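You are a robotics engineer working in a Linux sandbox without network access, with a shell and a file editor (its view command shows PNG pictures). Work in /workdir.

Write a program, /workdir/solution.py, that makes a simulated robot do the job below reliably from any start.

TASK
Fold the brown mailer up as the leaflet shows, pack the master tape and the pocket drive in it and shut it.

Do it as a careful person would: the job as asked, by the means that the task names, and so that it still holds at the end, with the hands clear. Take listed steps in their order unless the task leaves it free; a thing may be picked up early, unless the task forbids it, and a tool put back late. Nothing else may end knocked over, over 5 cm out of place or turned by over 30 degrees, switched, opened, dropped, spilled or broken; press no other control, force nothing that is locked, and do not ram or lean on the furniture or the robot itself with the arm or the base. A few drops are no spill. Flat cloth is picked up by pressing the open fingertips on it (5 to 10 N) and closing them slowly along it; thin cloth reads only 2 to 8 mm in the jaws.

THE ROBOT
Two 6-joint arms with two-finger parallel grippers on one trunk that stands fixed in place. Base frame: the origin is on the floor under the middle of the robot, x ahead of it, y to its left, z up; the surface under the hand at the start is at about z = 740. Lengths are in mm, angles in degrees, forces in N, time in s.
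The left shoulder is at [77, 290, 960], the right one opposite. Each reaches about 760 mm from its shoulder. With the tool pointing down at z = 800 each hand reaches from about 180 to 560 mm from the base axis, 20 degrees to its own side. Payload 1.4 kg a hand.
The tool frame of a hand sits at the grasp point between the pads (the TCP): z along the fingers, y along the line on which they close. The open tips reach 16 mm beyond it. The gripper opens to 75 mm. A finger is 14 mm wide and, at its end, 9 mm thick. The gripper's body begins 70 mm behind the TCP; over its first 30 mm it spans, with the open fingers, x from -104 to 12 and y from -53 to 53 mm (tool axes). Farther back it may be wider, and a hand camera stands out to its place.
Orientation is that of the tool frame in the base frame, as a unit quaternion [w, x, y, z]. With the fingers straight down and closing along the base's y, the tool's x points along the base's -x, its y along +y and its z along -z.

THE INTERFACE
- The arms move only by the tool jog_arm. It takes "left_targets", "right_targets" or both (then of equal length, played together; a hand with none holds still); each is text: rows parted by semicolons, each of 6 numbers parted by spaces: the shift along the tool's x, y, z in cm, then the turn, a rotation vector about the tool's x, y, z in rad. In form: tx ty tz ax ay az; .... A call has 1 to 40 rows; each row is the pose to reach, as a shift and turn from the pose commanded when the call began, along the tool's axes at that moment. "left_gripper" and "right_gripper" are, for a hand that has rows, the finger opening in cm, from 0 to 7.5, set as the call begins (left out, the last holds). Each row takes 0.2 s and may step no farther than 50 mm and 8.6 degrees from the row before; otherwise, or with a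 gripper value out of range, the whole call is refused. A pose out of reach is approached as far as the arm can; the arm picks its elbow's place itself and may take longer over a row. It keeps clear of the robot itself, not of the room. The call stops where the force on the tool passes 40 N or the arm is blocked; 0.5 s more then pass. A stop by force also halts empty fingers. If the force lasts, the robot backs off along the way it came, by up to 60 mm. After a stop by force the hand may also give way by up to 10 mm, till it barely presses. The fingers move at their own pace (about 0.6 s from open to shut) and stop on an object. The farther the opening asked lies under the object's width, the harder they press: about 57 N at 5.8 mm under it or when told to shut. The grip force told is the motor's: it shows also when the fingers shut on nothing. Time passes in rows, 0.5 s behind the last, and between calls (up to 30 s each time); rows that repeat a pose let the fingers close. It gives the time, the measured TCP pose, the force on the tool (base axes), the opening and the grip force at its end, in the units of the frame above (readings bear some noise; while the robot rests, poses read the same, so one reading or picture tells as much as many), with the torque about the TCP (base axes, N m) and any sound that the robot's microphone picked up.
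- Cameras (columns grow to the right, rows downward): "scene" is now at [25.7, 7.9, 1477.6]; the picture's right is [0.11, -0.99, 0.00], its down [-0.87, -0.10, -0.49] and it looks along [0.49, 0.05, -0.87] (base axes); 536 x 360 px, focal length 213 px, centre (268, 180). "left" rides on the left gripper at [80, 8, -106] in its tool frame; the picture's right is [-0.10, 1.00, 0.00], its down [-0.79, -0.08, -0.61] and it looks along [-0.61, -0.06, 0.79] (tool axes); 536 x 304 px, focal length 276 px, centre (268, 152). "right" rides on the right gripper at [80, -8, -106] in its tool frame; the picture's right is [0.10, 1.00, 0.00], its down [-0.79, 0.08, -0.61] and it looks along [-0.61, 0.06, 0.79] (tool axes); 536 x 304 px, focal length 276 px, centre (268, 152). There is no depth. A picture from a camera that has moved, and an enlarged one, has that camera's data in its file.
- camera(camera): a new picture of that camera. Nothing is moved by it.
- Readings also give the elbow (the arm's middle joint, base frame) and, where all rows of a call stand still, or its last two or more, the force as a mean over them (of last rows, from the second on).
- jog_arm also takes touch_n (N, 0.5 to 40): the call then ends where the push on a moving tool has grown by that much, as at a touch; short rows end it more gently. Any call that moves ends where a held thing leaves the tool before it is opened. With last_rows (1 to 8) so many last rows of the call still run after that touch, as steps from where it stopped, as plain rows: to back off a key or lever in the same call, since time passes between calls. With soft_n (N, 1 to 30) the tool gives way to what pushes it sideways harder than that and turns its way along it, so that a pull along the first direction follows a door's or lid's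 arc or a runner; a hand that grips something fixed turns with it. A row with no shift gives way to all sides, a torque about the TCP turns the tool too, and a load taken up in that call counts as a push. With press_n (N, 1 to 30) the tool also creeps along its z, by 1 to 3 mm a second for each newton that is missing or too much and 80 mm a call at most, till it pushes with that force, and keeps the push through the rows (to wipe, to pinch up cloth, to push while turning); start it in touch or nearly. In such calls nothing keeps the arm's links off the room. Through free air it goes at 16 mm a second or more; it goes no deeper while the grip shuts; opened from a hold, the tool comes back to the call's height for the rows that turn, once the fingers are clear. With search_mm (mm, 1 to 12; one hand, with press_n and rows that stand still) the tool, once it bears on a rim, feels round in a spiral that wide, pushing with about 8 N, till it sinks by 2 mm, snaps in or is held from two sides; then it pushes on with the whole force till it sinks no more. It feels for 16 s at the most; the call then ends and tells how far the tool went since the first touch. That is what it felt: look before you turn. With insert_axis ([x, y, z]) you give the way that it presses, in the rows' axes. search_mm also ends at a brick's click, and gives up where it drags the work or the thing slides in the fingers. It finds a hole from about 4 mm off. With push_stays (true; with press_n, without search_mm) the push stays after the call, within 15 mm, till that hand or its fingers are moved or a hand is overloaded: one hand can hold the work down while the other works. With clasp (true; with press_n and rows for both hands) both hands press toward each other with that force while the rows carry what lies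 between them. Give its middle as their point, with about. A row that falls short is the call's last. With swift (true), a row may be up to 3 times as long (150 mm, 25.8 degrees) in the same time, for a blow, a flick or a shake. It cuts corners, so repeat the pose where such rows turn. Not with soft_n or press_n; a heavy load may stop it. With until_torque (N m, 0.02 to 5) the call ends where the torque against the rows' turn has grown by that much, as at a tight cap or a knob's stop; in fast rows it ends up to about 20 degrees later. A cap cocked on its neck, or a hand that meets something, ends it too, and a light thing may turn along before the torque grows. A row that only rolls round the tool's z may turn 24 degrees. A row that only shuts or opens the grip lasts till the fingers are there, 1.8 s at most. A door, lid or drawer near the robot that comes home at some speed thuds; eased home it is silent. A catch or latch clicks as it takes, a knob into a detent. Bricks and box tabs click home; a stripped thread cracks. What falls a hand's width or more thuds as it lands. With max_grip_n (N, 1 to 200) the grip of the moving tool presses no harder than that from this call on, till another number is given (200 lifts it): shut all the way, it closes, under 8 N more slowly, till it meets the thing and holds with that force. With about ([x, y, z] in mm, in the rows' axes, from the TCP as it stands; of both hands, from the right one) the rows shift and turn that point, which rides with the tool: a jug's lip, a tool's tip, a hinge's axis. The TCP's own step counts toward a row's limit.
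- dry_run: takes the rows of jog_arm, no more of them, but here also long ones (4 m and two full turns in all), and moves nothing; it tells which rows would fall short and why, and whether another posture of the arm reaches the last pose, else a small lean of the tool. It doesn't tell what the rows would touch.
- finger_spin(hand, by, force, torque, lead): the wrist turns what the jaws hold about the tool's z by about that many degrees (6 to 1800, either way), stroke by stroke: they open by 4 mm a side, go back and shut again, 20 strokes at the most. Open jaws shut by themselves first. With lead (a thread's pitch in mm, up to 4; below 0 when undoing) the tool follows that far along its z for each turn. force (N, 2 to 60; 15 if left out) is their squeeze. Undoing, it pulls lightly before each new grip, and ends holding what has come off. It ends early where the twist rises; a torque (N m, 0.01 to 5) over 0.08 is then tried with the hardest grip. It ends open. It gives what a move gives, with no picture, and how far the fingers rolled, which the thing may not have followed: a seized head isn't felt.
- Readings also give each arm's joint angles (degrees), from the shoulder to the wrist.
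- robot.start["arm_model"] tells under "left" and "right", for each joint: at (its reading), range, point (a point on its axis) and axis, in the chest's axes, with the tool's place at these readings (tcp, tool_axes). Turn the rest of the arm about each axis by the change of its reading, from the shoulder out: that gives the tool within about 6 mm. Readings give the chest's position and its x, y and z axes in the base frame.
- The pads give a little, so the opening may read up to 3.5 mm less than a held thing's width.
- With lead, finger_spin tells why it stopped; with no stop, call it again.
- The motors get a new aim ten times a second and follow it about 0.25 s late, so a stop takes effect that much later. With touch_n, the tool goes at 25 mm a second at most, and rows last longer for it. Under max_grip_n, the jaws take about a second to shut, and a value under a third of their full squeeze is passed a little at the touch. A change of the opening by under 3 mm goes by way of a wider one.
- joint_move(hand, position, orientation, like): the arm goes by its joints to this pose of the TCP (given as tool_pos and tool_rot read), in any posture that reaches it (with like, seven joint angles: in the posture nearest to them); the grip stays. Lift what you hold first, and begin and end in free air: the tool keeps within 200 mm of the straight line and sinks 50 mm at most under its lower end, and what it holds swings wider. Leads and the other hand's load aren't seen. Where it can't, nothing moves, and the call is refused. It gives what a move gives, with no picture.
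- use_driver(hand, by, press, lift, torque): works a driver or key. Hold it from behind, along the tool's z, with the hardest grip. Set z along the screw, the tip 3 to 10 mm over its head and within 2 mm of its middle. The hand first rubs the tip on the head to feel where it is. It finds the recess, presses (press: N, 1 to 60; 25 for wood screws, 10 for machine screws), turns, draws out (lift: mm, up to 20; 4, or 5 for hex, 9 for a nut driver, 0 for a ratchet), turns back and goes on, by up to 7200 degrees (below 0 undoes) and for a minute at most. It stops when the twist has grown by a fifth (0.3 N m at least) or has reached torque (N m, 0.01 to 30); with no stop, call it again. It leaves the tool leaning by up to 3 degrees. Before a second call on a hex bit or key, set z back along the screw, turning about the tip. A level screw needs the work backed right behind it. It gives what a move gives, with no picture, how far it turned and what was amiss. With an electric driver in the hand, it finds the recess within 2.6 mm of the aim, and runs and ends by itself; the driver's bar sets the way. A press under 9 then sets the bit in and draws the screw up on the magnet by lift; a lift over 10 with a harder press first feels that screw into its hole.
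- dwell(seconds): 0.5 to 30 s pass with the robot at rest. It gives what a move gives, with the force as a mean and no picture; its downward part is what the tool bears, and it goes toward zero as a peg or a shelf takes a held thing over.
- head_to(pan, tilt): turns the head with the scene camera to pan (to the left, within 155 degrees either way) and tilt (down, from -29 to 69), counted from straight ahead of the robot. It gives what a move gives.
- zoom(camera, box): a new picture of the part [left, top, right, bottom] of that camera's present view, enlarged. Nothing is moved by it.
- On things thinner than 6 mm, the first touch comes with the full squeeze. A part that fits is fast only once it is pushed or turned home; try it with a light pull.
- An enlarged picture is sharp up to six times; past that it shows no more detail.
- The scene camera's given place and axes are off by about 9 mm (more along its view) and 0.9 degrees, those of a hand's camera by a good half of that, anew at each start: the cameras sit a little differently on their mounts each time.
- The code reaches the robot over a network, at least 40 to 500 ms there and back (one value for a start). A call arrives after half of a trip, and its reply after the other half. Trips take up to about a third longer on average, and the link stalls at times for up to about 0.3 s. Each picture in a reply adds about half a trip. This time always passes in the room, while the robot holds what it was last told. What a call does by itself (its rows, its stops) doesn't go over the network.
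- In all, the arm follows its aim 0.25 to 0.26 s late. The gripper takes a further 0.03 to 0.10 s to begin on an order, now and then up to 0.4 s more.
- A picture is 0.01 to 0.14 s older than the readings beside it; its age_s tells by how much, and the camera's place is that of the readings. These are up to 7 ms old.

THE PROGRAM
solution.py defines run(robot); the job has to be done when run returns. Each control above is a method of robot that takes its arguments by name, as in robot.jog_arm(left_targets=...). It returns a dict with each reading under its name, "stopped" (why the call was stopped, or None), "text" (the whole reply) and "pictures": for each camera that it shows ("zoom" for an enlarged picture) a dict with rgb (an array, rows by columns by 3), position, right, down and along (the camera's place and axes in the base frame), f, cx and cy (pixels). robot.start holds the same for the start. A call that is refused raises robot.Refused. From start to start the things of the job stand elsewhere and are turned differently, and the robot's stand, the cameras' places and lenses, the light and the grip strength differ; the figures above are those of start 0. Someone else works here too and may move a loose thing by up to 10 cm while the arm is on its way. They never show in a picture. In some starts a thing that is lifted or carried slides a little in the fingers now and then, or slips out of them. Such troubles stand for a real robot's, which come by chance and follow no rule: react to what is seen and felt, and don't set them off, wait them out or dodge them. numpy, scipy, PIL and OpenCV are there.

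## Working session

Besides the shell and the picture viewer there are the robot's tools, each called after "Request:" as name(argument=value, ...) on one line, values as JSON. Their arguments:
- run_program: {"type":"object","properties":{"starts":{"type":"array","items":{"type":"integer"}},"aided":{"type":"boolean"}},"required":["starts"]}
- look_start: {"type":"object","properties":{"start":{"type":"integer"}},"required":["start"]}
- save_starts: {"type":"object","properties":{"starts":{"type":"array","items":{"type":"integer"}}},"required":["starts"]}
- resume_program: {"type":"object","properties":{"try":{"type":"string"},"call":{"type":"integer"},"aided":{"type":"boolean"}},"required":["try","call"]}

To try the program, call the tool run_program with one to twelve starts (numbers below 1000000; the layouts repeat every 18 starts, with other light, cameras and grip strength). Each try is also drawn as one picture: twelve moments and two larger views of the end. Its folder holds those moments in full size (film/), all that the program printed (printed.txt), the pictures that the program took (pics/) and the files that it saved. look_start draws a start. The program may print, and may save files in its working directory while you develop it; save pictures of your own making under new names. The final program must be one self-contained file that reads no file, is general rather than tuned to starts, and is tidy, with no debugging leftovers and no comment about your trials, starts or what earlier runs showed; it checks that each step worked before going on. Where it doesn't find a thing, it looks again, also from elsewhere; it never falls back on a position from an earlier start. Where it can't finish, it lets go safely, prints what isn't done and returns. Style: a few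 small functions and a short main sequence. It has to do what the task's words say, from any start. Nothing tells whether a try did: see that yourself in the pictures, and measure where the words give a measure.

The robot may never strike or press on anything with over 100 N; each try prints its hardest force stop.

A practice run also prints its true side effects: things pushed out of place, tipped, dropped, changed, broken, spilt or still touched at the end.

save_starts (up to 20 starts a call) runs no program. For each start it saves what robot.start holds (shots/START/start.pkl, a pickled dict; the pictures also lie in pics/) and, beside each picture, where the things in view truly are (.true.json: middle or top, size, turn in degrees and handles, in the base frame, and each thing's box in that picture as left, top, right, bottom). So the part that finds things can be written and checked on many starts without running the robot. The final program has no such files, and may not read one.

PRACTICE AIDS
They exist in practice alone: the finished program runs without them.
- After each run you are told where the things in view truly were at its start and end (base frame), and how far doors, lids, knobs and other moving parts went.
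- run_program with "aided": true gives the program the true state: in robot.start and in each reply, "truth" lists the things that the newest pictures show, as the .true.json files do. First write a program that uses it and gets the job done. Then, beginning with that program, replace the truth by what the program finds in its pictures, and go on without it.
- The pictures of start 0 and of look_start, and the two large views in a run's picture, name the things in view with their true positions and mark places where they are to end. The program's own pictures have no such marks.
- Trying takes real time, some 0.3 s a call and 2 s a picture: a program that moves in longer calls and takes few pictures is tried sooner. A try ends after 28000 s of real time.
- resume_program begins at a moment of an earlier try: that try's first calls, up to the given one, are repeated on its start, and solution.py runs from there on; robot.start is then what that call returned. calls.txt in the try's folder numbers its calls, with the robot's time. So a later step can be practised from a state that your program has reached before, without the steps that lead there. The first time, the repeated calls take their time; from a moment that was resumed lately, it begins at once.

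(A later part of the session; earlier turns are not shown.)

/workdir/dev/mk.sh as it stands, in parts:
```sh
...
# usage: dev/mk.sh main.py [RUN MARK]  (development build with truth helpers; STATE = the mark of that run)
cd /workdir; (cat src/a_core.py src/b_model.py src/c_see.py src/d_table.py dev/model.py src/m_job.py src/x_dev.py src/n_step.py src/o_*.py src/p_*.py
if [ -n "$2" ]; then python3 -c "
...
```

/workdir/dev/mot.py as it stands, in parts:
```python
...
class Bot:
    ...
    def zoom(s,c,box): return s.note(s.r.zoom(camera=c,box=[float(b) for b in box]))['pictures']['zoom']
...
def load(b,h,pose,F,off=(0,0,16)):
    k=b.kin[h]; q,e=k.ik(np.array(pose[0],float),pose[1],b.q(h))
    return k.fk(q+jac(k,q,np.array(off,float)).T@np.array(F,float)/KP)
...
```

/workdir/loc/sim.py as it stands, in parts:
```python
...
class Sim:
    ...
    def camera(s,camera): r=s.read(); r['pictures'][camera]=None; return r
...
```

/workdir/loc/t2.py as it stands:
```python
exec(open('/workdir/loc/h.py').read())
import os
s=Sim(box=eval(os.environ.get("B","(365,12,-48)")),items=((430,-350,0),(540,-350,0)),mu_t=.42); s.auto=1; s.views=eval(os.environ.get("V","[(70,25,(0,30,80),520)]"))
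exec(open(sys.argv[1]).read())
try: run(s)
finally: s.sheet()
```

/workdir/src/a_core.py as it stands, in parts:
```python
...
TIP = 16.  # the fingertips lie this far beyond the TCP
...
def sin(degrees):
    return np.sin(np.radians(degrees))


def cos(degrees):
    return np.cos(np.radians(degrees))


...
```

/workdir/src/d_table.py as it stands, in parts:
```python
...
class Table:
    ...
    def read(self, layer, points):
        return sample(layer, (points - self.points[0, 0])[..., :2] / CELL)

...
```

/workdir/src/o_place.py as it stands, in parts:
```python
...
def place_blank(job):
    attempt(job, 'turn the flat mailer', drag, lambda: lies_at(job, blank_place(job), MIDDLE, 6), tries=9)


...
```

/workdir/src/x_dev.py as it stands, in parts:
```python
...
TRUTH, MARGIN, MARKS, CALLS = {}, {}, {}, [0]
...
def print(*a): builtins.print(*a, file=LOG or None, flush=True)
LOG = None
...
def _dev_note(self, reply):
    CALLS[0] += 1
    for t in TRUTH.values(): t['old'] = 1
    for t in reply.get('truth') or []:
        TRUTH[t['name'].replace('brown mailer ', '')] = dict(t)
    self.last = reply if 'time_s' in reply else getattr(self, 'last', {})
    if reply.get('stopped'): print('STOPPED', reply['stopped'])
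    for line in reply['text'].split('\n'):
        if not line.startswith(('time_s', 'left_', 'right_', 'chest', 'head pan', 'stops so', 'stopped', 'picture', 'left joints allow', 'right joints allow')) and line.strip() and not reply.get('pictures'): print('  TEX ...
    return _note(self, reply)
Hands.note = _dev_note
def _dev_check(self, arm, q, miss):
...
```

View /workdir/pics/s.png

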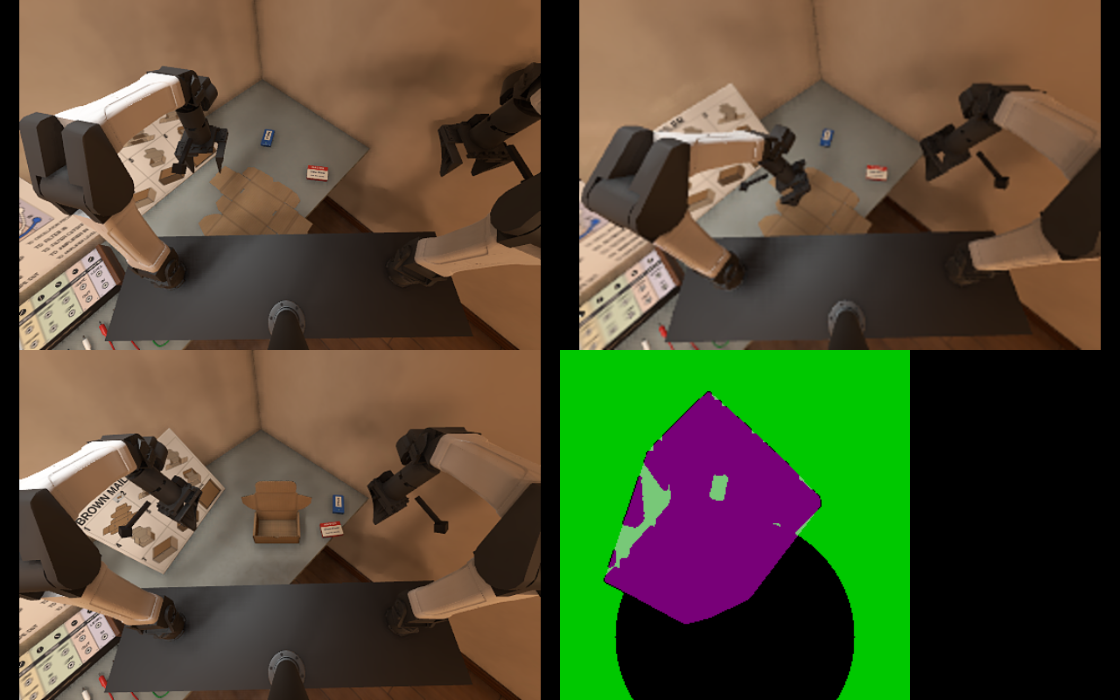

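```bash
cd /workdir && ls shots | head -30 | tr '\n' ' '; python3 - <<'E'
import json,glob
for s in range(18):
    f=glob.glob(f'/workdir/shots/{s}/pics/*scene*.true.json')
    if not f: continue
    d=json.load(open(f[0])); d=d if isinstance(d,list) else d.get('things',d)
    o=[]
    for t in d:
        if 'leaflet' in t['name'] and 'mailer' in t['name'] or t['name'] in('brown mailer','master tape','pocket drive'):
            o.append('%s %s %s'%(t['name'][:14],[round(x) for x in t.get('centre',t.get('top'))][:2+('leaflet' in t['name'])],round(t.get('yaw',0))))
    print(s,' | '.join(o))
    if s==3: print([ (t['name'],t.get('centre'),t.get('size'),t.get('yaw'),t.get('tilt')) for t in d if 'mailer ' not in t['name'] or 'leaflet' in t['name']])
E
for r in runs/049* runs/050*; do echo "$r: $(grep -cE 'leant' $r/log.txt) leant; $(grep -E '^(DONE|GAVE)' $r/log.txt)"; done
```

```text
0 1 10 11 12 13 14 15 16 17 2 3 30 4 48 5 6 66 7 8 9 0 brown mailer [476, 83] -16 | master tape [398, -150] 117 | pocket drive [524, -165] 25
1 brown mailer [296, 113] 178 | master tape [210, -247] 146 | pocket drive [340, -332] -95
2 brown mailer [425, 170] -146 | master tape [354, -300] 8 | pocket drive [643, -224] -132
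3 brown mailer [311, 96] 54 | master tape [423, -137] -99 | pocket drive [607, 62] -12 | mailer leaflet [460, 471, 873] -42
[('brown mailer', [311.0, 96.0, 742.0], [166.0, 103.0, 3.0], 54.0, 0), ('master tape', [423.0, -137.0, 748.0], [80.0, 58.0, 17.0], -99.0, 0), ('pocket drive', [607.0, 62.0, 748.0], [88.0, 46.0, 16.0], -12.0, 0), ('mailer leaflet', [460.0, 471.0, 873.0], [420.0, 193.0, 265.0], -42.0, 0)]
4 brown mailer [279, 92] -73 | master tape [237, -158] -5 | pocket drive [297, -307] -138
5 brown mailer [426, 34] -124 | master tape [277, -155] 156 | pocket drive [412, -221] 120
6 brown mailer [357, 153] -126 | master tape [305, -124] -37 | pocket drive [491, -264] -94
7 brown mailer [436, 99] 4 | master tape [427, -185] 63 | pocket drive [292, -99] -133
8 brown mailer [328, -68] -126 | master tape [487, -168] -102 | pocket drive [380, -296] 22
9 brown mailer [417, 43] -104 | master tape [460, -287] -110 | pocket drive [560, -127] 159
10 brown mailer [430, 68] -70 | master tape [344, -147] 101 | pocket drive [567, -172] -165
11 brown mailer [358, 9] -103 | master tape [479, -209] -95 | pocket drive [378, -212] 63
12 brown mailer [378, 2] -80 | master tape [363, -278] -73 | pocket drive [552, -222] 9
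13 brown mailer [320, -25] -101 | master tape [331, -332] -162 | pocket drive [508, -202] 137
14 brown mailer [364, 100] 28 | master tape [298, -122] 127 | pocket drive [498, -187] 101
15 brown mailer [367, 123] -22 | master tape [579, -128] 136 | pocket drive [557, 59] -160
16 brown mailer [254, -24] -53 | master tape [483, -112] -152 | pocket drive [316, -208] 95
17 brown mailer [397, 154] -116 | master tape [545, -265] -12 | pocket drive [508, -141] -53
runs/049_start0: 0 leant; DONE
runs/049_start1: 0 leant; DONE
runs/049_start15: 0 leant; GAVE UP Failed could not pack the master tape
runs/049_start16: 0 leant; GAVE UP Failed could not fold the left wall
runs/049_start3: 1 leant; GAVE UP Failed the mailer is not to be made out
runs/049_start8: 0 leant; DONE
runs/050_start10: 0 leant; DONE
runs/050_start11: 0 leant; DONE
runs/050_start13: 0 leant; DONE
runs/050_start14: 8 leant; GAVE UP Failed could not pack the master tape
runs/050_start17: 0 leant; GAVE UP Failed could not fold the right wall
runs/050_start2: 0 leant; DONE
runs/050_start3: 4 leant; GAVE UP Failed could not pack the master tape
runs/050_start4: 0 leant; GAVE UP Failed could not shut the lid
runs/050_start5: 0 leant; DONE
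runs/050_start6: 0 leant; GAVE UP Failed could not fold the right wall
runs/050_start7: 0 leant; DONE
runs/050_start9: 0 leant; DONE
```

```bash
cd /workdir && python3 - <<'E'
import pickle,glob
for r in ('050_start3','049_start3','049_start15'):
    last=None
    for f in sorted(glob.glob(f'/workdir/runs/{r}/*[0-9].pkl'),key=lambda f:f[-7:-4]):
        t=pickle.load(open(f,'rb'))[-1].get('mailer leaflet')
        if t and (t['centre'],t['yaw'])!=last: last=(t['centre'],t['yaw']); print(r,f[-11:],last,t['tilt'],'old' in t)
E
grep -E -A1 '^dragged|^FAILED a move was stopped #62' runs/050_start3/log.txt | sed -E 's/ +/ /g; s/\[ /[/g' | cut -c1-250 | head -8;  grep -E '^(view|calib)' runs/050_start3/log.txt | cut -c1-250
```

```text
050_start3 cene034.pkl ([460.0, 471.0, 873.0], -42.0) 0 False
050_start3 look201.pkl ([465.0, 424.0, 873.0], -25.0) 0 False
049_start3 cene034.pkl ([460.0, 471.0, 873.0], -42.0) 0 False
049_start3 look185.pkl ([466.0, 432.0, 873.0], -27.0) 0 False
049_start15 cene034.pkl ([584.0, 437.0, 873.0], -44.0) 0 False
dragged #58 t=165 box [389 16 742] 26/0 R [-36.2 -88.6 0.8] F [-0.3 -3. -3.2] op 0.0 L [140.9 58.4 20. ] F [0.8 -3.5 -9.3] op 0.0
look #61 fit 0.90 box [384.8 14. 740.9] 26.6 err [-6.2 -0. ] 0.6 tilt 0 
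--
FAILED a move was stopped #62 t=177 box [392 13 742] 26/0 R [-12.4 -81.5 57.5] F [-0. -0. 0.] op 0.0 L [57.1 118.9 7.7] F [-0. 0. 0.] op 0.0
look #67 fit 0.95 box [385.7 13.5 740.9] 26.6 err [-6.3 0.5] 0.6 tilt 0 
dragged #70 t=195 box [390 5 742] -3/0 R [-15.4 -80.4 1.8] F [-2.7 -0.3 -4.9] op 0.0 L [20.7 173.7 3.9] F [2.2 -0.7 -5.2] op 0.0
look #73 fit 0.62 box [380. 5.3 740.9] -3.2 err [-10. 0.3] -0.2 tilt 0 
--
view 1 239 0.99 [ 6.6 13.3  6.8  1.5 -2.3  0.8]
view 1 178 0.98 [ 7.8 10.4 13.9  0.9 -3.   1.5]
view 1 235 0.83 [-16.5   4.5   1.2   2.4  -0.3   2.7]
view 1 198 0.99 [-6.7 10.4 11.9  2.2 -0.9 -0.5]
view 1 143 0.96 [11.  16.6 -1.2  1.8 -2.4  0.4]
view -1 239 0.95 [ 8.6  7.5  7.7 -3.8 -4.1  0.4]
view -1 160 0.96 [10.2 10.9  4.6 -3.1 -4.4  1.8]
view -1 254 0.92 [12.4  4.2  1.7 -3.4 -0.1  4.7]
view -1 214 0.96 [ 3.6  6.   7.2 -4.7 -1.3 -1.6]
view -1 140 0.99 [11.   5.6 12.2 -3.3 -4.3 -1.1]
calibrated [ 11.    1.3  -0.6   0.9   0.5   0.    0.4  -3.3   0.   -0.3   0.3   5.1   3.    0.1  -0.3  -0.4 -16.6  -3.4  -0.9   0.   -0.2   0.5   5.    1.5   0.8   0.6  -3.5  -4.5  -0.5   0.1  -0.   13.3  -2.9
```

```bash
cd /workdir && ls loc/*.py | tr '\n' ' '; cat > loc/a20.py <<'E'
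def main(job):
    place_blank(job)
E
cp runs/050_start3/table.pkl /tmp/t3.pkl; ls -d runs/048_start*| tr '\n' ' '; T=3 B="(311,96,54)" python3 loc/t2.py loc/a20.py 2>&1 | sed -E 's/ +/ /g; s/\[ /[/g' | cut -c1-220; sed -n 52,68p runs/050_start3/calls.txt | tr '\n' ';'; sed -n 115,130p loc/sim.py
```

```text
loc/a1.py loc/a10.py loc/a11.py loc/a12.py loc/a2.py loc/a3.py loc/a4.py loc/a5.py loc/a6.py loc/a7.py loc/a8.py loc/a9.py loc/c1.py loc/c2.py loc/c3.py loc/c4.py loc/clear.py loc/g1.py loc/g2.py loc/g3.py loc/g4.py loc/guard.py loc/h.py loc/mk_ears.py loc/sim.py loc/t0.py loc/t1.py loc/t2.py runs/048_start0 runs/048_start1 runs/048_start11 runs/048_start13 runs/048_start15 runs/048_start16 runs/048_start2 runs/048_start3 runs/048_start4 runs/048_start5 runs/048_start8 runs/048_start9 look #1 fit 1.00 box [311. 96. 740.] 54.0 err [0. 0.] 0.0 tilt 0 
dragged #4 t=10 box [318 4 742] 15/0 R [-3. -89.3 7.2] F [-1.9 -3. -3.9] op -0.0 L [120.5 59.4 7.1] F [0.4 -1.7 -5.5] op -0.0 NEAR L.f|rbe L.f|row R.f|fw
look #9 fit 1.00 box [318.3 4.5 740. ] 15.0 err [0. 0.] 0.0 tilt 0 
dragged #12 t=25 box [311 -11 742] -28/0 R [79.2 -77.1 7.3] F [-1.1 -2.8 -5. ] op -0.0 L [72.7 180.7 7.1] F [1.6 -0.9 -5.6] op -0.0 NEAR L.f|l L.f|rbe L.f|rlw L.f|row R.f|fw R.f|rfe
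look #15 fit 1.00 box [311.2 -11.3 740. ] -28.0 err [0. 0.] 0.0 tilt 0 
dragged #18 t=37 box [461 6 742] -50/0 R [47.5 -73.9 7.1] F [0.9 2.5 -6.3] op -0.0 L [-62.4 157.6 7.1] F [1.2 1.5 -5.4] op -0.0 NEAR L.f|l L.f|llw L.f|rlw R.f|fw R.f|rfe
look #21 fit 1.00 box [461.3 5.8 740. ] -50.4 err [0. 0.] 0.0 tilt 0 
DONE
52 144.3 s zoom;53 148.4 s jog_arm;54 148.7 s zoom;55 155.4 s jog_arm;56 159.0 s jog_arm;57 160.2 s jog_arm;58 165.4 s jog_arm;59 167.3 s jog_arm;60 171.6 s jog_arm;61 171.8 s zoom;62 176.9 s jog_arm;63 179.1 s jog_arm;64 182.0 s jog_arm;65 183.0 s joint_move;66 183.9 s joint_move;67 184.2 s zoom;68 189.3 s jog_arm;    def watch(s):
        W={}
        for name,V in s.meshes.items():
            b=s.d.body(int(s.m.geom(name).bodyid[0])); k=name.split('#')[0]
            k=''.join(w[0] for w in k.split()) if k in PAN and k!='floor' else name.replace('left ','L.').replace('right ','R.') if name[:5] in('left ','right') and k not in PAN else k
            W.setdefault(k,[]).append(V@b.xmat.reshape(3,3).T+b.xpos*1000)
        W['plate']=[boxv(22,178,-400,400,847,853)]
        for h,side in(('left','L'),('right','R')): W[side+'.j4']=[np.concatenate(W[side+'.j4']).mean(0)+(np.concatenate(W[side+'.j4'])-np.concatenate(W[side+'.j4']).mean(0))*1.15]
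        P={k:np.float32(np.concatenate(v))@DIRS.T for k,v in W.items()}; hs=[k for k in P if k[1:2]=='.']; cs=[k for k in P if k not in hs]
        D=(np.array([P[k].min(0) for k in hs])[:,None]-np.array([P[k].max(0) for k in cs])[None]).max(2); near=s.__dict__.setdefault('near',{})
        for i,h in enumerate(hs):
            fin='finger' in h; key=h[:2]+('f' if fin else h[2:])
            for j,c in enumerate(cs):
                if D[i,j]<(25 if c=='plate' else 3 if fin else 14) and not(fin and c=='floor'): near[key,c]=min(near.get((key,c),99),D[i,j])
            z=np.concatenate(W[h])[:,2].min()-740
            if not fin and z<14: near[key,'table']=min(near.get((key,'table'),99),z)
```

```bash
cd /workdir && ls runs/050_start3/film | tr '\n' ' '; python3 - <<'E'
import cv2,numpy as np,glob
ims=[cv2.imread(f'/workdir/runs/050_start3/look{n}.png') for n in ('052','061','067','073')]
fs=sorted(glob.glob('/workdir/runs/050_start3/film/*'))
ims+=[cv2.resize(cv2.imread(fs[i]),(536,360)) for i in (4,5)]
cv2.imwrite('/workdir/pics/s.png',np.vstack([np.hstack(ims[i:i+2]) for i in (0,2,4)]))
E
```

```text
00_0s.png 01_35s.png 02_59s.png 03_91s.png 04_139s.png 05_182s.png 06_295s.png 07_369s.png 08_511s.png 09_711s.png 10_794s.png 11_884s.png 
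```

View /workdir/pics/s.png

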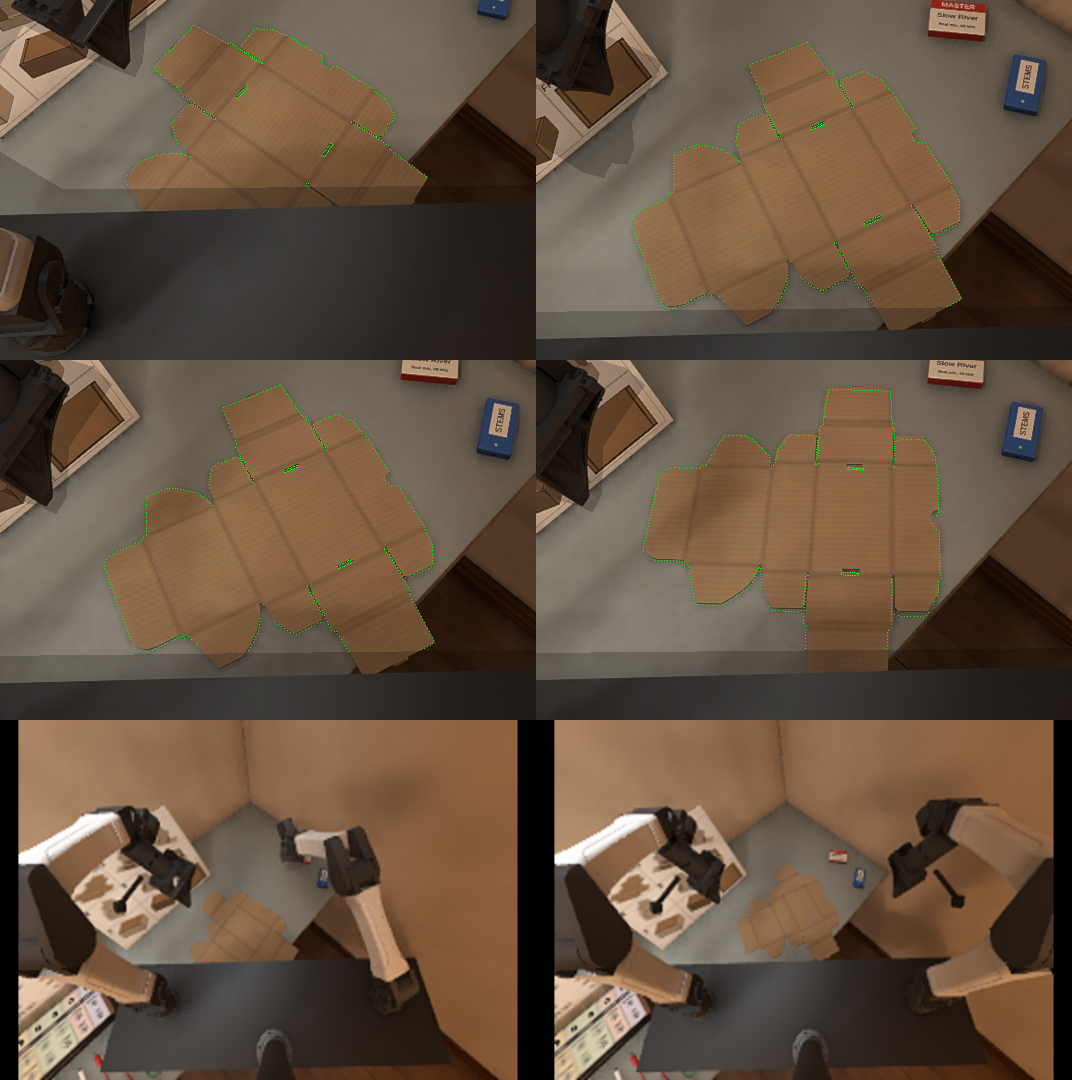

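```bash
cd /workdir && python3 - <<'E'
s=open('src/x_dev.py').read()
s=s.replace("""    if reply.get('stopped'): print('STOPPED', reply['stopped'])
""","""    if reply.get('stopped'): print('STOPPED', reply['stopped'])
    if LOG and not reply.get('pictures'): open('replies.txt', 'a').write('#%d sent %s\\n%s\\n' % (CALLS[0], [a.sent(-TIP * Z).round() for a in self.arm.values()], reply['text']))
""")
open('src/x_dev.py','w').write(s)
E
cp solution.py /tmp/sol050.py; cat > solution.py <<'E'
def run(robot):
    print(robot.start['text'][:1500])
E
```

```text
(no output)
```

Request:
resume_program(try="050_start3", call=58, aided=true)

```text
start 3: the program ran to its end; ended at 163 s after 0 calls; force stops 0; side effects: mailer front is still touched; mailer right inner is still touched; picture: runs/051_start3/film.png
truly, at the start (base frame, mm): brown mailer middle [311.0, 96.0, 742.0], turned 54.0 degrees; master tape middle [423.0, -137.0, 748.0], turned -99.0 degrees; brown mailer inside top [308.0, 98.0, 743.0], turned 54.0 degrees; pocket drive middle [607.0, 62.0, 748.0], turned -12.0 degrees; brown mailer right back ear middle [306.0, 226.0, 742.0], turned to -0.0 degrees (shut 90.0, open 0.0); brown mailer right outer wall middle [378.0, 187.0, 742.0], turned to -0.0 degrees (shut 90.0, open 0.0); brown mailer right wall top middle [398.0, 215.0, 742.0], turned to -0.0 degrees (shut 90.0, open 0.0); brown mailer right inner wall middle [418.0, 241.0, 742.0], turned to -0.0 degrees (shut 90.0, open 0.0); brown mailer right lid wing middle [236.0, 268.0, 742.0], turned to -0.0 degrees (shut 90.0, open 0.0); brown mailer back wall middle [245.0, 144.0, 742.0], turned to -0.1 degrees (shut 90.0, open 0.0); brown mailer right front ear middle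 [436.0, 131.0, 742.0], turned to 0.0 degrees (shut 90.0, open 0.0); brown mailer lid middle [180.0, 192.0, 742.0], turned to -0.0 degrees (shut 90.0, open 0.0); brown mailer front wall middle [377.0, 47.0, 742.0], turned to -0.0 degrees (shut 90.0, open 0.0); mailer leaflet middle [460.0, 471.0, 873.0], turned -42.0 degrees; brown mailer left back ear middle [185.0, 60.0, 742.0], turned to -0.0 degrees (shut 90.0, open 0.0); brown mailer left outer wall middle [243.0, 4.0, 742.0], turned to -0.0 degrees (shut 90.0, open 0.0)
truly, at the end (base frame, mm): brown mailer middle [388.0, 17.0, 742.0], turned 27.0 degrees; master tape middle [627.0, -155.0, 748.0], turned -99.0 degrees; brown mailer inside top [386.0, 21.0, 743.0], turned 27.0 degrees; brown mailer right wall top middle [520.0, 84.0, 741.0], turned to -0.1 degrees (shut 90.0, open 0.0); brown mailer right inner wall middle [549.0, 99.0, 741.0], turned to 0.3 degrees (shut 90.0, open 0.0); brown mailer right outer wall middle [489.0, 69.0, 742.0], turned to -0.1 degrees (shut 90.0, open 0.0); brown mailer left front ear middle [333.0, -101.0, 742.0], turned to 0.8 degrees (shut 90.0, open 0.0); brown mailer front wall middle [425.0, -55.0, 742.0], turned to -0.1 degrees (shut 90.0, open 0.0); brown mailer right back ear middle [443.0, 136.0, 742.0], turned to 0.1 degrees (shut 90.0, open 0.0); brown mailer right front ear middle [516.0, -8.0, 742.0], turned to 0.0 degrees (shut 90.0, open 0.0); brown mailer left outer wall middle [286.0, -34.0, 742.0], turned to -0.0 degrees (shut 90.0, open 0.0); brown mailer left wall top middle [256.0, -50.0, 742.0], turned to 0.0 degrees (shut 90.0, open 0.0); brown mailer right lid wing middle [398.0, 205.0, 742.0], turned to 0.1 degrees (shut 90.0, open 0.0); brown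 mailer left inner wall middle [226.0, -65.0, 742.0], turned to 0.0 degrees (shut 90.0, open 0.0); brown mailer back wall middle [350.0, 91.0, 742.0], turned to -0.1 degrees (shut 90.0, open 0.0); brown mailer left back ear middle [260.0, 43.0, 742.0], turned to 0.1 degrees (shut 90.0, open 0.0)
truly, parts that move: brown mailer right back ear turns from 90 (shut) to 0 (open) degrees: -0 at the start, -0 to 0.1 on the way, 0.1 at the end; brown mailer right outer wall turns from 90 (shut) to 0 (open) degrees: -0 at the start, -0.1 to -0 on the way, -0.1 at the end; brown mailer right wall top turns from 90 (shut) to 0 (open) degrees: -0 at the start, -0.1 to -0 on the way, -0.1 at the end; brown mailer right inner wall turns from 90 (shut) to 0 (open) degrees: -0 at the start, -0 to 0.3 on the way, 0.3 at the end; brown mailer right lid wing turns from 90 (shut) to 0 (open) degrees: -0 at the start, -0 to 0.1 on the way, 0.1 at the end; brown mailer back wall turns from 90 (shut) to 0 (open) degrees: -0.1 at the start, -0.1 to -0 on the way, -0.1 at the end; brown mailer right front ear turns from 90 (shut) to 0 (open) degrees: 0 at the start, 0 to 0 on the way, 0 at the end; brown mailer lid turns from 90 (shut) to 0 (open) degrees: -0 at the start, -0 to -0 on the way, 0 at the end
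time_s: 162.8
left_tool_pos: [546.7, 77.1, 781.4]
left_tool_rot: [0.165, 0.744, 0.619, -0.191]
left_contact_force: [-9.0, 3.7, 8.2]
left_wrist_torque: [0.08, 0.17, 0.06]
left_opening: 0.0
left_grasp_force: 40.8
left_joint angles: [20.1, 69.3, 0.0, 41.6, 63.1, 61.4, -78.8]
left_elbow: [308.3, 204.8, 1051.0]
right_tool_pos: [394.0, -109.5, 755.3]
right_tool_rot: [0.161, -0.368, 0.903, 0.153]
right_contact_force: [2.6, 4.1, 1.8]
right_wrist_torque: [0.06, 0.0, 0.07]
right_opening: 0.2
right_grasp_force: 39.7
right_joint angles: [24.4, 34.7, 0.0, 116.1, 9.3, 73.4, -17.0]
right_elbow: [217.6, -226.8, 1178.5]
left joints allow a turn about the tool's z of: [30.0, -20.0]
right joints allow a turn about the tool's z of: [140.0, -100.0]
chest position: [-0.2, 0.0, 959.9]
chest axes: [[1.0, 0.0, 0.0002], [0.0, 1.0, -0.0001], [-0.0002, 0.0001, 1.0]]
head pan, tilt: [0.1, 62.1]
```

```bash
cd /workdir && cat > solution.py <<'E'
def run(robot):
    robot.camera(camera='left')
    robot.camera(camera='scene')
    robot.zoom(camera='scene', box=[130, 60, 330, 195])
E
```

```text
(no output)
```

Request:
resume_program(try="050_start3", call=58, aided=false)

```text
start 3: the program ran to its end; ended at 164 s after 3 calls; force stops 0; side effects: mailer front is still touched; mailer right inner is still touched; picture: runs/052_start3/film.png
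truly, at the start (base frame, mm): brown mailer middle [311.0, 96.0, 742.0], turned 54.0 degrees; master tape middle [423.0, -137.0, 748.0], turned -99.0 degrees; brown mailer inside top [308.0, 98.0, 743.0], turned 54.0 degrees; pocket drive middle [607.0, 62.0, 748.0], turned -12.0 degrees; brown mailer right back ear middle [306.0, 226.0, 742.0], turned to -0.0 degrees (shut 90.0, open 0.0); brown mailer right outer wall middle [378.0, 187.0, 742.0], turned to -0.0 degrees (shut 90.0, open 0.0); brown mailer right wall top middle [398.0, 215.0, 742.0], turned to -0.0 degrees (shut 90.0, open 0.0); brown mailer right inner wall middle [418.0, 241.0, 742.0], turned to -0.0 degrees (shut 90.0, open 0.0); brown mailer right lid wing middle [236.0, 268.0, 742.0], turned to -0.0 degrees (shut 90.0, open 0.0); brown mailer back wall middle [245.0, 144.0, 742.0], turned to -0.1 degrees (shut 90.0, open 0.0); brown mailer right front ear middle [436.0, 131.0, 742.0], turned to 0.0 degrees (shut 90.0, open 0.0); brown mailer lid middle [180.0, 192.0, 742.0], turned to -0.0 degrees (shut 90.0, open 0.0); brown mailer front wall middle [377.0, 47.0, 742.0], turned to -0.0 degrees (shut 90.0, open 0.0); mailer leaflet middle [460.0, 471.0, 873.0], turned -42.0 degrees; brown mailer left back ear middle [185.0, 60.0, 742.0], turned to -0.0 degrees (shut 90.0, open 0.0); brown mailer left outer wall middle [243.0, 4.0, 742.0], turned to -0.0 degrees (shut 90.0, open 0.0)
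truly, at the end (base frame, mm): brown mailer middle [389.0, 16.0, 742.0], turned 26.0 degrees; master tape middle [627.0, -155.0, 748.0], turned -99.0 degrees; brown mailer inside top [387.0, 20.0, 743.0], turned 26.0 degrees; pocket drive middle [509.0, -237.0, 748.0], turned -17.0 degrees; brown mailer right wall top middle [521.0, 82.0, 741.0], turned to -0.1 degrees (shut 90.0, open 0.0); brown mailer right inner wall middle [551.0, 97.0, 741.0], turned to 0.2 degrees (shut 90.0, open 0.0); brown mailer right outer wall middle [491.0, 67.0, 742.0], turned to -0.0 degrees (shut 90.0, open 0.0); brown mailer left front ear middle [333.0, -101.0, 742.0], turned to 0.8 degrees (shut 90.0, open 0.0); brown mailer front wall middle [425.0, -57.0, 742.0], turned to -0.1 degrees (shut 90.0, open 0.0); brown mailer right back ear middle [445.0, 134.0, 742.0], turned to 0.1 degrees (shut 90.0, open 0.0); brown mailer right front ear middle [517.0, -10.0, 742.0], turned to 0.0 degrees (shut 90.0, open 0.0); brown mailer left outer wall middle [287.0, -34.0, 742.0], turned to -0.0 degrees (shut 90.0, open 0.0); brown mailer left wall top middle [257.0, -49.0, 742.0], turned to 0.0 degrees (shut 90.0, open 0.0); brown mailer right lid wing middle [401.0, 204.0, 742.0], turned to 0.1 degrees (shut 90.0, open 0.0); brown mailer left inner wall middle [227.0, -64.0, 742.0], turned to 0.0 degrees (shut 90.0, open 0.0); brown mailer back wall middle [352.0, 90.0, 742.0], turned to -0.0 degrees (shut 90.0, open 0.0)
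truly, parts that move: brown mailer right back ear turns from 90 (shut) to 0 (open) degrees: -0 at the start, -0 to 0.1 on the way, 0.1 at the end; brown mailer right outer wall turns from 90 (shut) to 0 (open) degrees: -0 at the start, -0.1 to -0 on the way, -0 at the end; brown mailer right wall top turns from 90 (shut) to 0 (open) degrees: -0 at the start, -0.1 to -0 on the way, -0.1 at the end; brown mailer right inner wall turns from 90 (shut) to 0 (open) degrees: -0 at the start, -0 to 0.3 on the way, 0.2 at the end; brown mailer right lid wing turns from 90 (shut) to 0 (open) degrees: -0 at the start, -0 to 0.1 on the way, 0.1 at the end; brown mailer back wall turns from 90 (shut) to 0 (open) degrees: -0.1 at the start, -0.1 to -0 on the way, -0 at the end; brown mailer right front ear turns from 90 (shut) to 0 (open) degrees: 0 at the start, 0 to 0 on the way, 0 at the end; brown mailer lid turns from 90 (shut) to 0 (open) degrees: -0 at the start, -0 to -0 on the way, -0 at the end
```

```bash
cd /workdir && ls runs/052_start3/pics; python3 - <<'E'
import cv2,numpy as np,glob
fs=sorted(glob.glob('/workdir/runs/052_start3/pics/*.png'))[-3:]
ims=[cv2.imread(f) for f in fs]+[cv2.imread(sorted(glob.glob('/workdir/runs/052_start3/film/*'))[-1])]
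ims=[cv2.resize(i,(536,360)) for i in ims]
cv2.imwrite('/workdir/pics/s.png',np.vstack([np.hstack(ims[i:i+2]) for i in (0,2)]))
E
```

```text
083_left.json
083_left.png
084_scene.json
084_scene.png
085_zoom.json
085_zoom.png
```

View /workdir/pics/s.png

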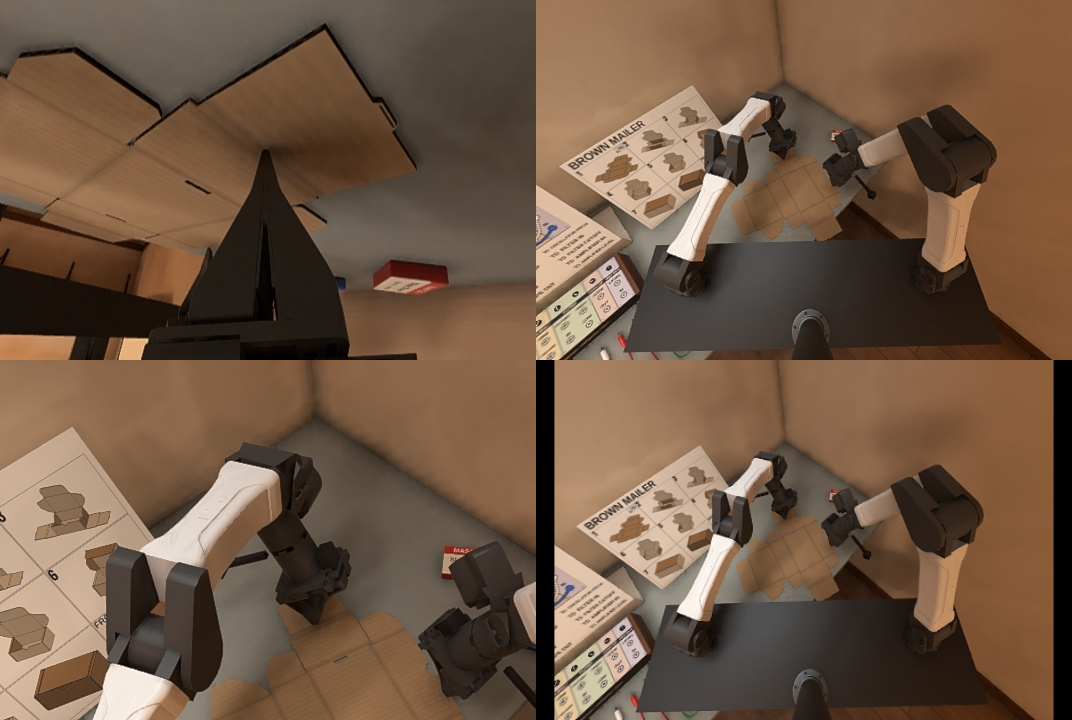

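```bash
cd /workdir && python3 - <<'E'
import re,glob,numpy as np
import cv2
rows=[]
for f in sorted(glob.glob('runs/0[45][09]_start*/log.txt')):
    if '/040' in f: continue
    for l in open(f):
        if l.startswith(('dragged','slid')):
            b=re.search(r'box \[ *(-?\d+) +(-?\d+) +\d+\] (-?\d+)',l); bx,by,yaw=map(float,b.groups()); c,s=np.cos(np.radians(yaw)),np.sin(np.radians(yaw))
            for m in re.finditer(r' ([RL]) \[([^\]]*)\] F \[([^\]]*)\]',l):
                p=np.array(m[2].split(),float); x,y=bx+c*p[0]-s*p[1],by+s*p[0]+c*p[1]
                r=np.hypot(x-77,y+(290 if m[1]=='R' else -290))
                rows.append((f[5:-8],l[:4],m[1],r,p[2]-(7 if l[:4]=='drag' else 19)))
for k in sorted({r[0] for r in rows}):
    print(k,' | '.join(s+' '+' '.join('%d:%.0f'%(r[3],r[4]) for r in sorted(rows,key=lambda r:r[3]) if r[0]==k and r[2]==s) for s in 'RL'))
E
grep -h '^calibrated' runs/050*/log.txt -A1 | grep -v '^scene\|^--' | tr -d '\n' | sed 's/calibrated/\n/g' | sed -E 's/ +/ /g' | cut -c1-220
```

```text
049_start0 R 270:-4 340:-4 351:-4 367:-6 380:-6 393:-5 | L 360:-3 361:-3 363:-3 373:-3
049_start1 R 411:-4 416:-3 419:-3 456:-3 | L 256:-3 268:-3 270:-3 313:-3
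049_start15 R 386:-4 397:-4 452:-1 575:1 | L 300:-4 365:-4
049_start16 R 247:-4 381:-3 399:-0 | L 352:-4
049_start3 R 353:-5 355:-4 365:-5 383:-6 427:-3 555:-1 | L 365:-3 366:-3 375:-3 443:13
049_start8 R 304:-4 399:-3 416:-3 418:-1 | L 268:-6 309:-5
050_start10 R 329:-5 352:-4 354:-4 413:-3 | L 314:-3 318:-3
050_start11 R 291:-3 354:-3 406:-1 407:-2 | L 302:-4 320:-4
050_start13 R 353:-3 398:-3 410:-2 | L 286:-5 311:-5
050_start14 R 243:-2 348:-4 352:-5 367:-4 409:-4 | L 363:-2 366:-3 423:-2
050_start17 R 320:-3 356:-4 395:-4 | L 274:-3 319:-3
050_start2 R 282:-3 310:-6 318:-5 387:-4 387:-4 | L 268:-2 289:-1 319:-2
050_start3 R 322:-5 323:-5 323:-5 323:-5 324:-5 324:-5 326:-5 330:-4 354:-5 357:-5 364:-5 381:-6 428:-4 567:-0 | L 358:-3 360:-3 374:-3 442:13
050_start4 R 240:-6 322:-7 419:-6 428:-8 | L 362:-2
050_start5 R 239:-1 327:-4 355:-3 361:-3 400:-3 421:-2 | L 286:-4 316:-5 320:-4
050_start6 R 238:-4 374:-8 426:-4 | L 272:-3 313:-3
050_start7 R 230:-5 313:-6 330:-6 356:-5 408:-4 | L 364:-3 367:-3
050_start9 R 267:-5 359:-5 391:-5 426:-4 | L 306:-3 328:-4

 [ -5.7 -20.6 0.4 0.8 -0.1 0.1 0.1 1.4 -0.8 -0.7 -4.7 -0.4 -7.7 -0.1 0.1 0.2 4.5 -1.3 -3.5 -0. -0.1 0.5 2.6 0.8 4.5 -0.5 -6.1 -14.8 0.1 -0.1 -0.2 9.1 2.3 -1.3] rms 1.29
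 [-9.2 14.3 -0.7 0.7 0.1 -0.3 0.3 -0.8 -0.4 -0. 1.4 2.5 1.6 -0.1 0.5 0.2 -8.3 -4.3 -1.2 -0. -0.1 0.2 0.8 -0.9 0.5 -1.1 5.1 -2.2 -0.1 0. -0.2 -1.9 0.4 -3.2] rms 1.01
 [-9.6 -1.1 -0.3 0.7 0.1 -0.3 0.3 0.4 0.7 0.9 1.6 -2.3 -8.6 -0.1 0.2 0.1 0.6 -2.3 -2.5 0.2 -0.1 0.3 0. 1.6 -0.9 0.6 -6.1 -5.5 0.3 0.2 0.3 -1.1 -3.8 -2. ] rms 0.61
 [-4.8 -4.6 -0.4 0.8 -0.1 0.1 0.4 3.4 1.3 1. -0.8 -1.2 -3.7 -0. -0.1 0.1 8.4 1.9 -3.7 0. -0.3 0.3 -0.4 -1.4 -3.2 4.3 1.9 -6.2 -0.1 -0. -0. -7.1 2.1 -1.6] rms 0.55
 [ 5.8 -1.8 -1.3 0.6 -0. -0. 0.3 3.6 2.1 1.3 0.8 1.9 2.6 -0.2 0. 0.1 12.3 -1.8 -2.3 0. -0.1 -0. -2.8 -2.4 1.9 1.7 7. 4. 0.1 -0.1 -0. -9.7 4.6 -1.4] rms 0.67
 [15.5 -5.8 0.6 0.4 0.2 -0. 0.2 -2.1 -0.3 -0. 3.8 0.8 -0. 0.4 0.1 0. -0.7 1.4 -0.9 0.2 0. 0.2 1.6 1.6 -1. -1.7 -2.2 8.6 0.1 -0.2 -0.2 11. 0.9 -1.8] rms 0.57
 [ 11. 1.3 -0.6 0.9 0.5 0. 0.4 -3.3 0. -0.3 0.3 5.1 3. 0.1 -0.3 -0.4 -16.6 -3.4 -0.9 0. -0.2 0.5 5. 1.5 0.8 0.6 -3.5 -4.5 -0.5 0.1 -0. 13.3 -2.9 -4.9] rms 0.72
 [ 17.6 5.7 -0.7 0.9 -0.2 0.2 0.7 2.9 -0.5 0.4 3.1 6. 0.9 -0.3 0.1 -0.1 9.5 3.6 -5.2 -0.1 -0.3 -0. -2.5 0.4 1.2 -3.1 3.8 -5.8 -0.1 -0.2 -0.3 -16.4 6. -0.5] rms 0.82
 [ 4.5 -6.6 0.2 0.8 0.2 -0.2 0.3 -0.2 1.4 1.3 -1.4 0.7 -1.9 0.2 -0.1 -0.1 -1.9 1. -1.5 0.1 -0.2 0.3 1.7 0.9 1.5 -2.6 4.7 -1.1 -0. 0.1 0. 7. -1.1 -3.7] rms 0.64
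 [ 2.6 19.9 -0. 0.7 0.2 -0.2 0.2 -2.8 1.6 0.6 -5.2 3.6 -0.6 -0.5 -0. -0.3 -6.8 5.2 -2.9 -0.1 -0.4 0.3 -1.5 -0.1 1.6 6.4 3.6 -8.7 -0.3 0.3 0.3 -2.4 3.7 -1.6] rms 0.83
 [ -0.4 -10.6 0.1 0.6 -0.1 -0. 0.4 -0.3 -0. -0.1 2.9 1.4 -6.4 -0.2 0.3 -0. -0.5 2.9 -2.9 -0.2 -0.1 0.3 -0.1 -0.8 -3.2 -0.6 0.8 -1.3 -0.3 0. 0. 0.2 3.9 -0.7] rms 0.98
 [ 7.9 8.3 1. 1. 0.2 -0.1 0.5 2.6 0.1 -3.1 -0.5 -6.5 -14.8 0.2 0. -0.4 1.6 3.8 -3.2 0.3 -0.1 0.2 1.5 1.3 -0.8 -3.9 -1.7 -7.4 0.1 -0.1 -0.3 -5.4 2.5 -2.9] rms 0.64
```

```bash
cd /workdir && cat src/c_see.py; cat dev/ev.py | head -30; cat runs/052_start3/pics/083_left.json
```

```text
class Picture:
    """A camera's picture and the camera's place as it is told."""

    def __init__(self, data):
        self.rgb = np.float32(data['rgb'])
        axes = np.array([data['right'], data['down'], data['along']], float).T
        self.camera = Frame(data['position'], Rotation.from_matrix(axes).as_matrix())
        self.f, self.centre = data['f'], vec(data['cx'], data['cy']) - .5
        self.free = np.ones(self.rgb.shape[:2], np.float32)  # 0 where the robot is in the way
        self.slopes = {}
        self.brown = np.log((self.rgb[..., 0] + 10) / (self.rgb[..., 2] + 10))  # low on the table, highest on upright card
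        self.light = np.log(self.rgb.mean(axis=2) + 10)

    def project(self, points):
        """The pixels of points that are given in the camera's frame."""
        return self.centre + self.f * points[..., :2] / np.maximum(points[..., 2:], 10)

    def seen(self, frames):
        return [self.camera.inverse() @ frame for frame in frames]

    def block(self, hulls):
        """Marks what lies behind these parts of the robot as hidden."""
        for points in map(self.camera.inverse(), hulls):
            if points[:, 2].min() > 15:
                cv2.fillConvexPoly(self.free, cv2.convexHull(np.int32(self.project(points))), 0)

    def on_plane(self, pixels, height):
        """Where the rays through these pixels meet a level plane."""
        rays = np.insert((pixels - self.centre) / self.f, 2, 1, axis=-1) @ self.camera.R.T
        return self.camera.p + rays * (height - self.camera.p[2]) / rays[..., 2:]

    def contrast(self, pixels, normals, blur):
        """How strongly the card's brown, or else its brightness, falls off at the pixels, along the normals."""
        if blur not in self.slopes:
            smooth = cv2.GaussianBlur(np.dstack([self.brown, .3 * self.light]), (0, 0), blur)
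            self.slopes[blur] = [cv2.Sobel(smooth, -1, *order) * self.free[..., None] * blur / 3.2 for order in ((1, 0), (0, 1))]
        dx, dy = (sample(slope, pixels) for slope in self.slopes[blur])
        across, along = -dx * normals[..., :1] - dy * normals[..., 1:], dx * normals[..., 1:] - dy * normals[..., :1]
        return np.tanh(np.maximum(across - .7 * np.abs(along), 0).max(axis=-1) / .25)


def sample(image, pixels):
    flat = np.float32(pixels).reshape(len(pixels), -1, 2)
    return cv2.remap(image, flat, None, cv2.INTER_LINEAR).reshape(pixels.shape[:-1] + image.shape[2:])


def nudge(values):
    """The frame for a shift in mm and a turn in degrees."""
    return Frame(values[:3], turn(np.radians(values[3:6])))


class Edges:
    """The points on the mailer's edges that a camera should see. The frames take the panels into the camera's frame."""

    def __init__(self, picture, frames):
        self.picture = picture
        eyes = np.array([frame.inverse().p for frame in frames])[EDGE_PANEL] - EDGE_POINT
        face, rim = 1.5 * np.sign(eyes[:, 2:]) * Z, CUT & ((eyes * EDGE_NORMAL).sum(axis=1) > 0)
        self.panel, self.point = EDGE_PANEL, EDGE_POINT + np.where(rim[:, None], -face, face)
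        points = self.place(frames)
        pixels = picture.project(points)
        along, out = (picture.project(self.place(frames, step)) - pixels for step in (np.cross(EDGE_NORMAL, Z), EDGE_NORMAL))
        self.normal = along[:, ::-1] * (1, -1) / (np.linalg.norm(along, axis=1)[:, None] + 1e-9)
        self.normal *= np.sign((self.normal * out).sum(axis=1))[:, None]
        axes = np.array([picture.camera.R @ frame.R[:, 2] for frame in frames])
        own, other = axes[EDGE_PANEL], axes[EDGE_BEYOND]
        outline = (other * (points @ picture.camera.R.T)).sum(axis=1) * face[:, 2] > 0
        crease = ((own * other).sum(axis=1) < .8) & (outline | (np.abs(own[:, 2]) < np.abs(other[:, 2]) - .3))
        self.keep((CUT | crease) & (points[:, 2] > 40) & (sample(picture.free, pixels) > .5) & ~hidden(points, np.zeros(3), frames)
                  & (np.linalg.norm(along, axis=1) * points[:, 2] > .35 * picture.f))

    def keep(self, chosen):
        self.panel, self.point, self.normal = self.panel[chosen], self.point[chosen], self.normal[chosen]

    def place(self, frames, step=0):
        R, p = np.array([f.R for f in frames]), np.array([f.p for f in frames])
        return np.einsum('nij,nj->ni', R[self.panel], self.point + step) + p[self.panel]

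    def pixels(self, frames):
        return self.picture.project(self.place(frames))

    def score(self, frames, shifts, blur):
        """For each point and each shift of it in the picture, how well it lies on an edge."""
        return self.picture.contrast(self.pixels(frames)[:, None] + shifts, self.normal[:, None], blur)

    def match(self, frames, reach):
        """Looks for the edges in the picture, across their run."""
        steps = np.linspace(-reach, reach, 49)
        score = self.score(frames, steps[:, None] * self.normal[:, None], max(.8, reach / 8))
        best = (score * (1 - .4 * (steps / reach) ** 2)).argmax(axis=1)
        self.found = self.pixels(frames) + steps[best, None] * self.normal
        self.weight = score[np.arange(len(best)), best] * (np.abs(steps[best]) < reach)

    def misses(self, frames):
        return ((self.pixels(frames) - self.found) * self.normal).sum(axis=1) * self.weight


def adjust(misses, values, spread, tolerance, trust=None):
    """Robust least squares, where each value is thought to lie within its spread of zero."""
    for _ in range(5):
        miss = misses(values)
        J = np.array([(misses(values + step) - miss) / .01 for step in np.eye(len(values)) * .01]).T
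        weight = .3 / (1 + (miss / tolerance) ** 2) ** 2 / (trust or tolerance) ** 2
        values = values - np.linalg.solve(J.T * weight @ J + np.diag(spread ** -2.), J.T * weight @ miss + values / spread ** 2)
    return values


def fit(picture, frames_for, values, spread, reaches):
    """Changes the values till the model lies on the picture's edges. Gives them, and the edges."""
    for reach in reaches:
        edges = Edges(picture, frames_for(values))
        if len(edges.panel) < 20:
            raise Failed('the mailer is out of sight')
        edges.match(frames_for(values), reach)
        values = adjust(lambda v: edges.misses(frames_for(v)), values, spread, reach / 3)
    return values, edges


def aim_camera(picture, frames, reach=44):
    """The turn of the camera, in degrees, that roughly lays the model on the picture."""
    shifts = np.mgrid[-reach:reach + 1:2, -reach:reach + 1:2].reshape(2, -1).T
    best = (-1, None)
    for roll in range(-6, 7, 2):
        rolled = [Frame(R=turn(Z, roll)) @ frame for frame in frames]
        score = Edges(picture, rolled).score(rolled, shifts, 3).sum(axis=0)
        u, v = np.degrees(shifts[score.argmax()] / picture.f) * .85
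        best = max(best, (score.max(), (-v, u, roll)))
    return best[1]


def find_blank(picture, table):
    """The frame of the flat blank, from a search of the whole table."""
    grid = np.mgrid[50:800:4, -450:550:4].transpose(1, 2, 0)
    pixels = picture.project(picture.camera.inverse()(np.insert(grid, 2, table + 3, axis=2)))
    smooth = cv2.GaussianBlur(sample(picture.brown, pixels), (0, 0), 1.2)
    free = cv2.erode(sample(picture.free, pixels), np.ones((5, 5)))
    slope = np.array([cv2.Sobel(smooth, -1, *order) * free for order in ((0, 1), (1, 0))])
    slope /= np.linalg.norm(slope, axis=0) + .2
    best = (-np.inf,)
    for yaw in range(0, 360, 3):
        kernel = np.zeros((2, 141, 141), np.float32)
        rows, columns, _ = np.int32(EDGE_POINT[CUT] @ turn(Z, yaw).T / 4 + 70.5).T
        for axis in (0, 1):
            np.add.at(kernel[axis], (rows, columns), -EDGE_NORMAL[CUT] @ turn(Z, yaw)[axis])
        score = sum(cv2.filter2D(slope[axis], -1, kernel[axis], borderType=cv2.BORDER_CONSTANT) for axis in (0, 1))
        best = max(best, (score.max(), *grid.reshape(-1, 2)[score.argmax()], yaw))
    return Frame((*best[1:3], table), turn(Z, best[3]))


def find_fingertips(pictures, guesses):
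    """The pixels of the fingertips: the top of what is dark in all the pictures, near each guess."""
    bright = np.max([p.rgb.sum(axis=2) / np.median(p.rgb.sum(axis=2)) for p in pictures], axis=0)
    tips = []
    for u, v in np.int32(guesses) - 28:
        window = cv2.resize(bright[v:v + 56, u:u + 56], None, fx=4, fy=4)
        rows, columns = np.nonzero(window < np.percentile(window, (3, 70)).mean())
        tips.append((u + (columns[rows <= rows.min() + 6].mean() + .5) / 4 - .5, v + rows.min() / 4 - .5))
    return np.array(tips)
import sys,glob,pickle,os,time,numpy as np
def say(*a): pass
def looked(*a): pass
def report(*a): pass
for f in ('a_core','b_model','c_see','m_job'): exec(open(f'/workdir/src/{f}.py').read())
np.set_printoptions(precision=1,suppress=True,linewidth=200)
def ini(n): return ''.join(w[0] for w in n.split())
def load(f):
    rgb,free,p,R,fo,c,bp,bR,angle,truth=pickle.load(open(f,'rb'))
    pic=Picture(dict(rgb=rgb,right=R[:,0],down=R[:,1],along=R[:,2],position=p,f=fo,cx=c[0]+.5,cy=c[1]+.5)); pic.free=np.float32(free)
    job=Job.__new__(Job); job.box=Frame(bp,bR); job.angle=dict(angle)
    return job,pic,truth
def draw(job,pic):
    frames=pic.seen(job.panels()); im=np.uint8(pic.rgb[...,::-1]).copy()
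    for u,v in Edges(pic,frames).pixels(frames): im[int(round(v))%360,int(round(u))%536]=(0,255,0)
    return im
{"position": [571.9, 196.4, 830.7], "right": [0.9647, -0.2612, 0.0354], "down": [-0.1347, -0.373, 0.918], "along": [-0.2266, -0.8903, -0.395], "f": 276.2, "cx": 268.0, "cy": 152.0, "age_s": 0.022}
```

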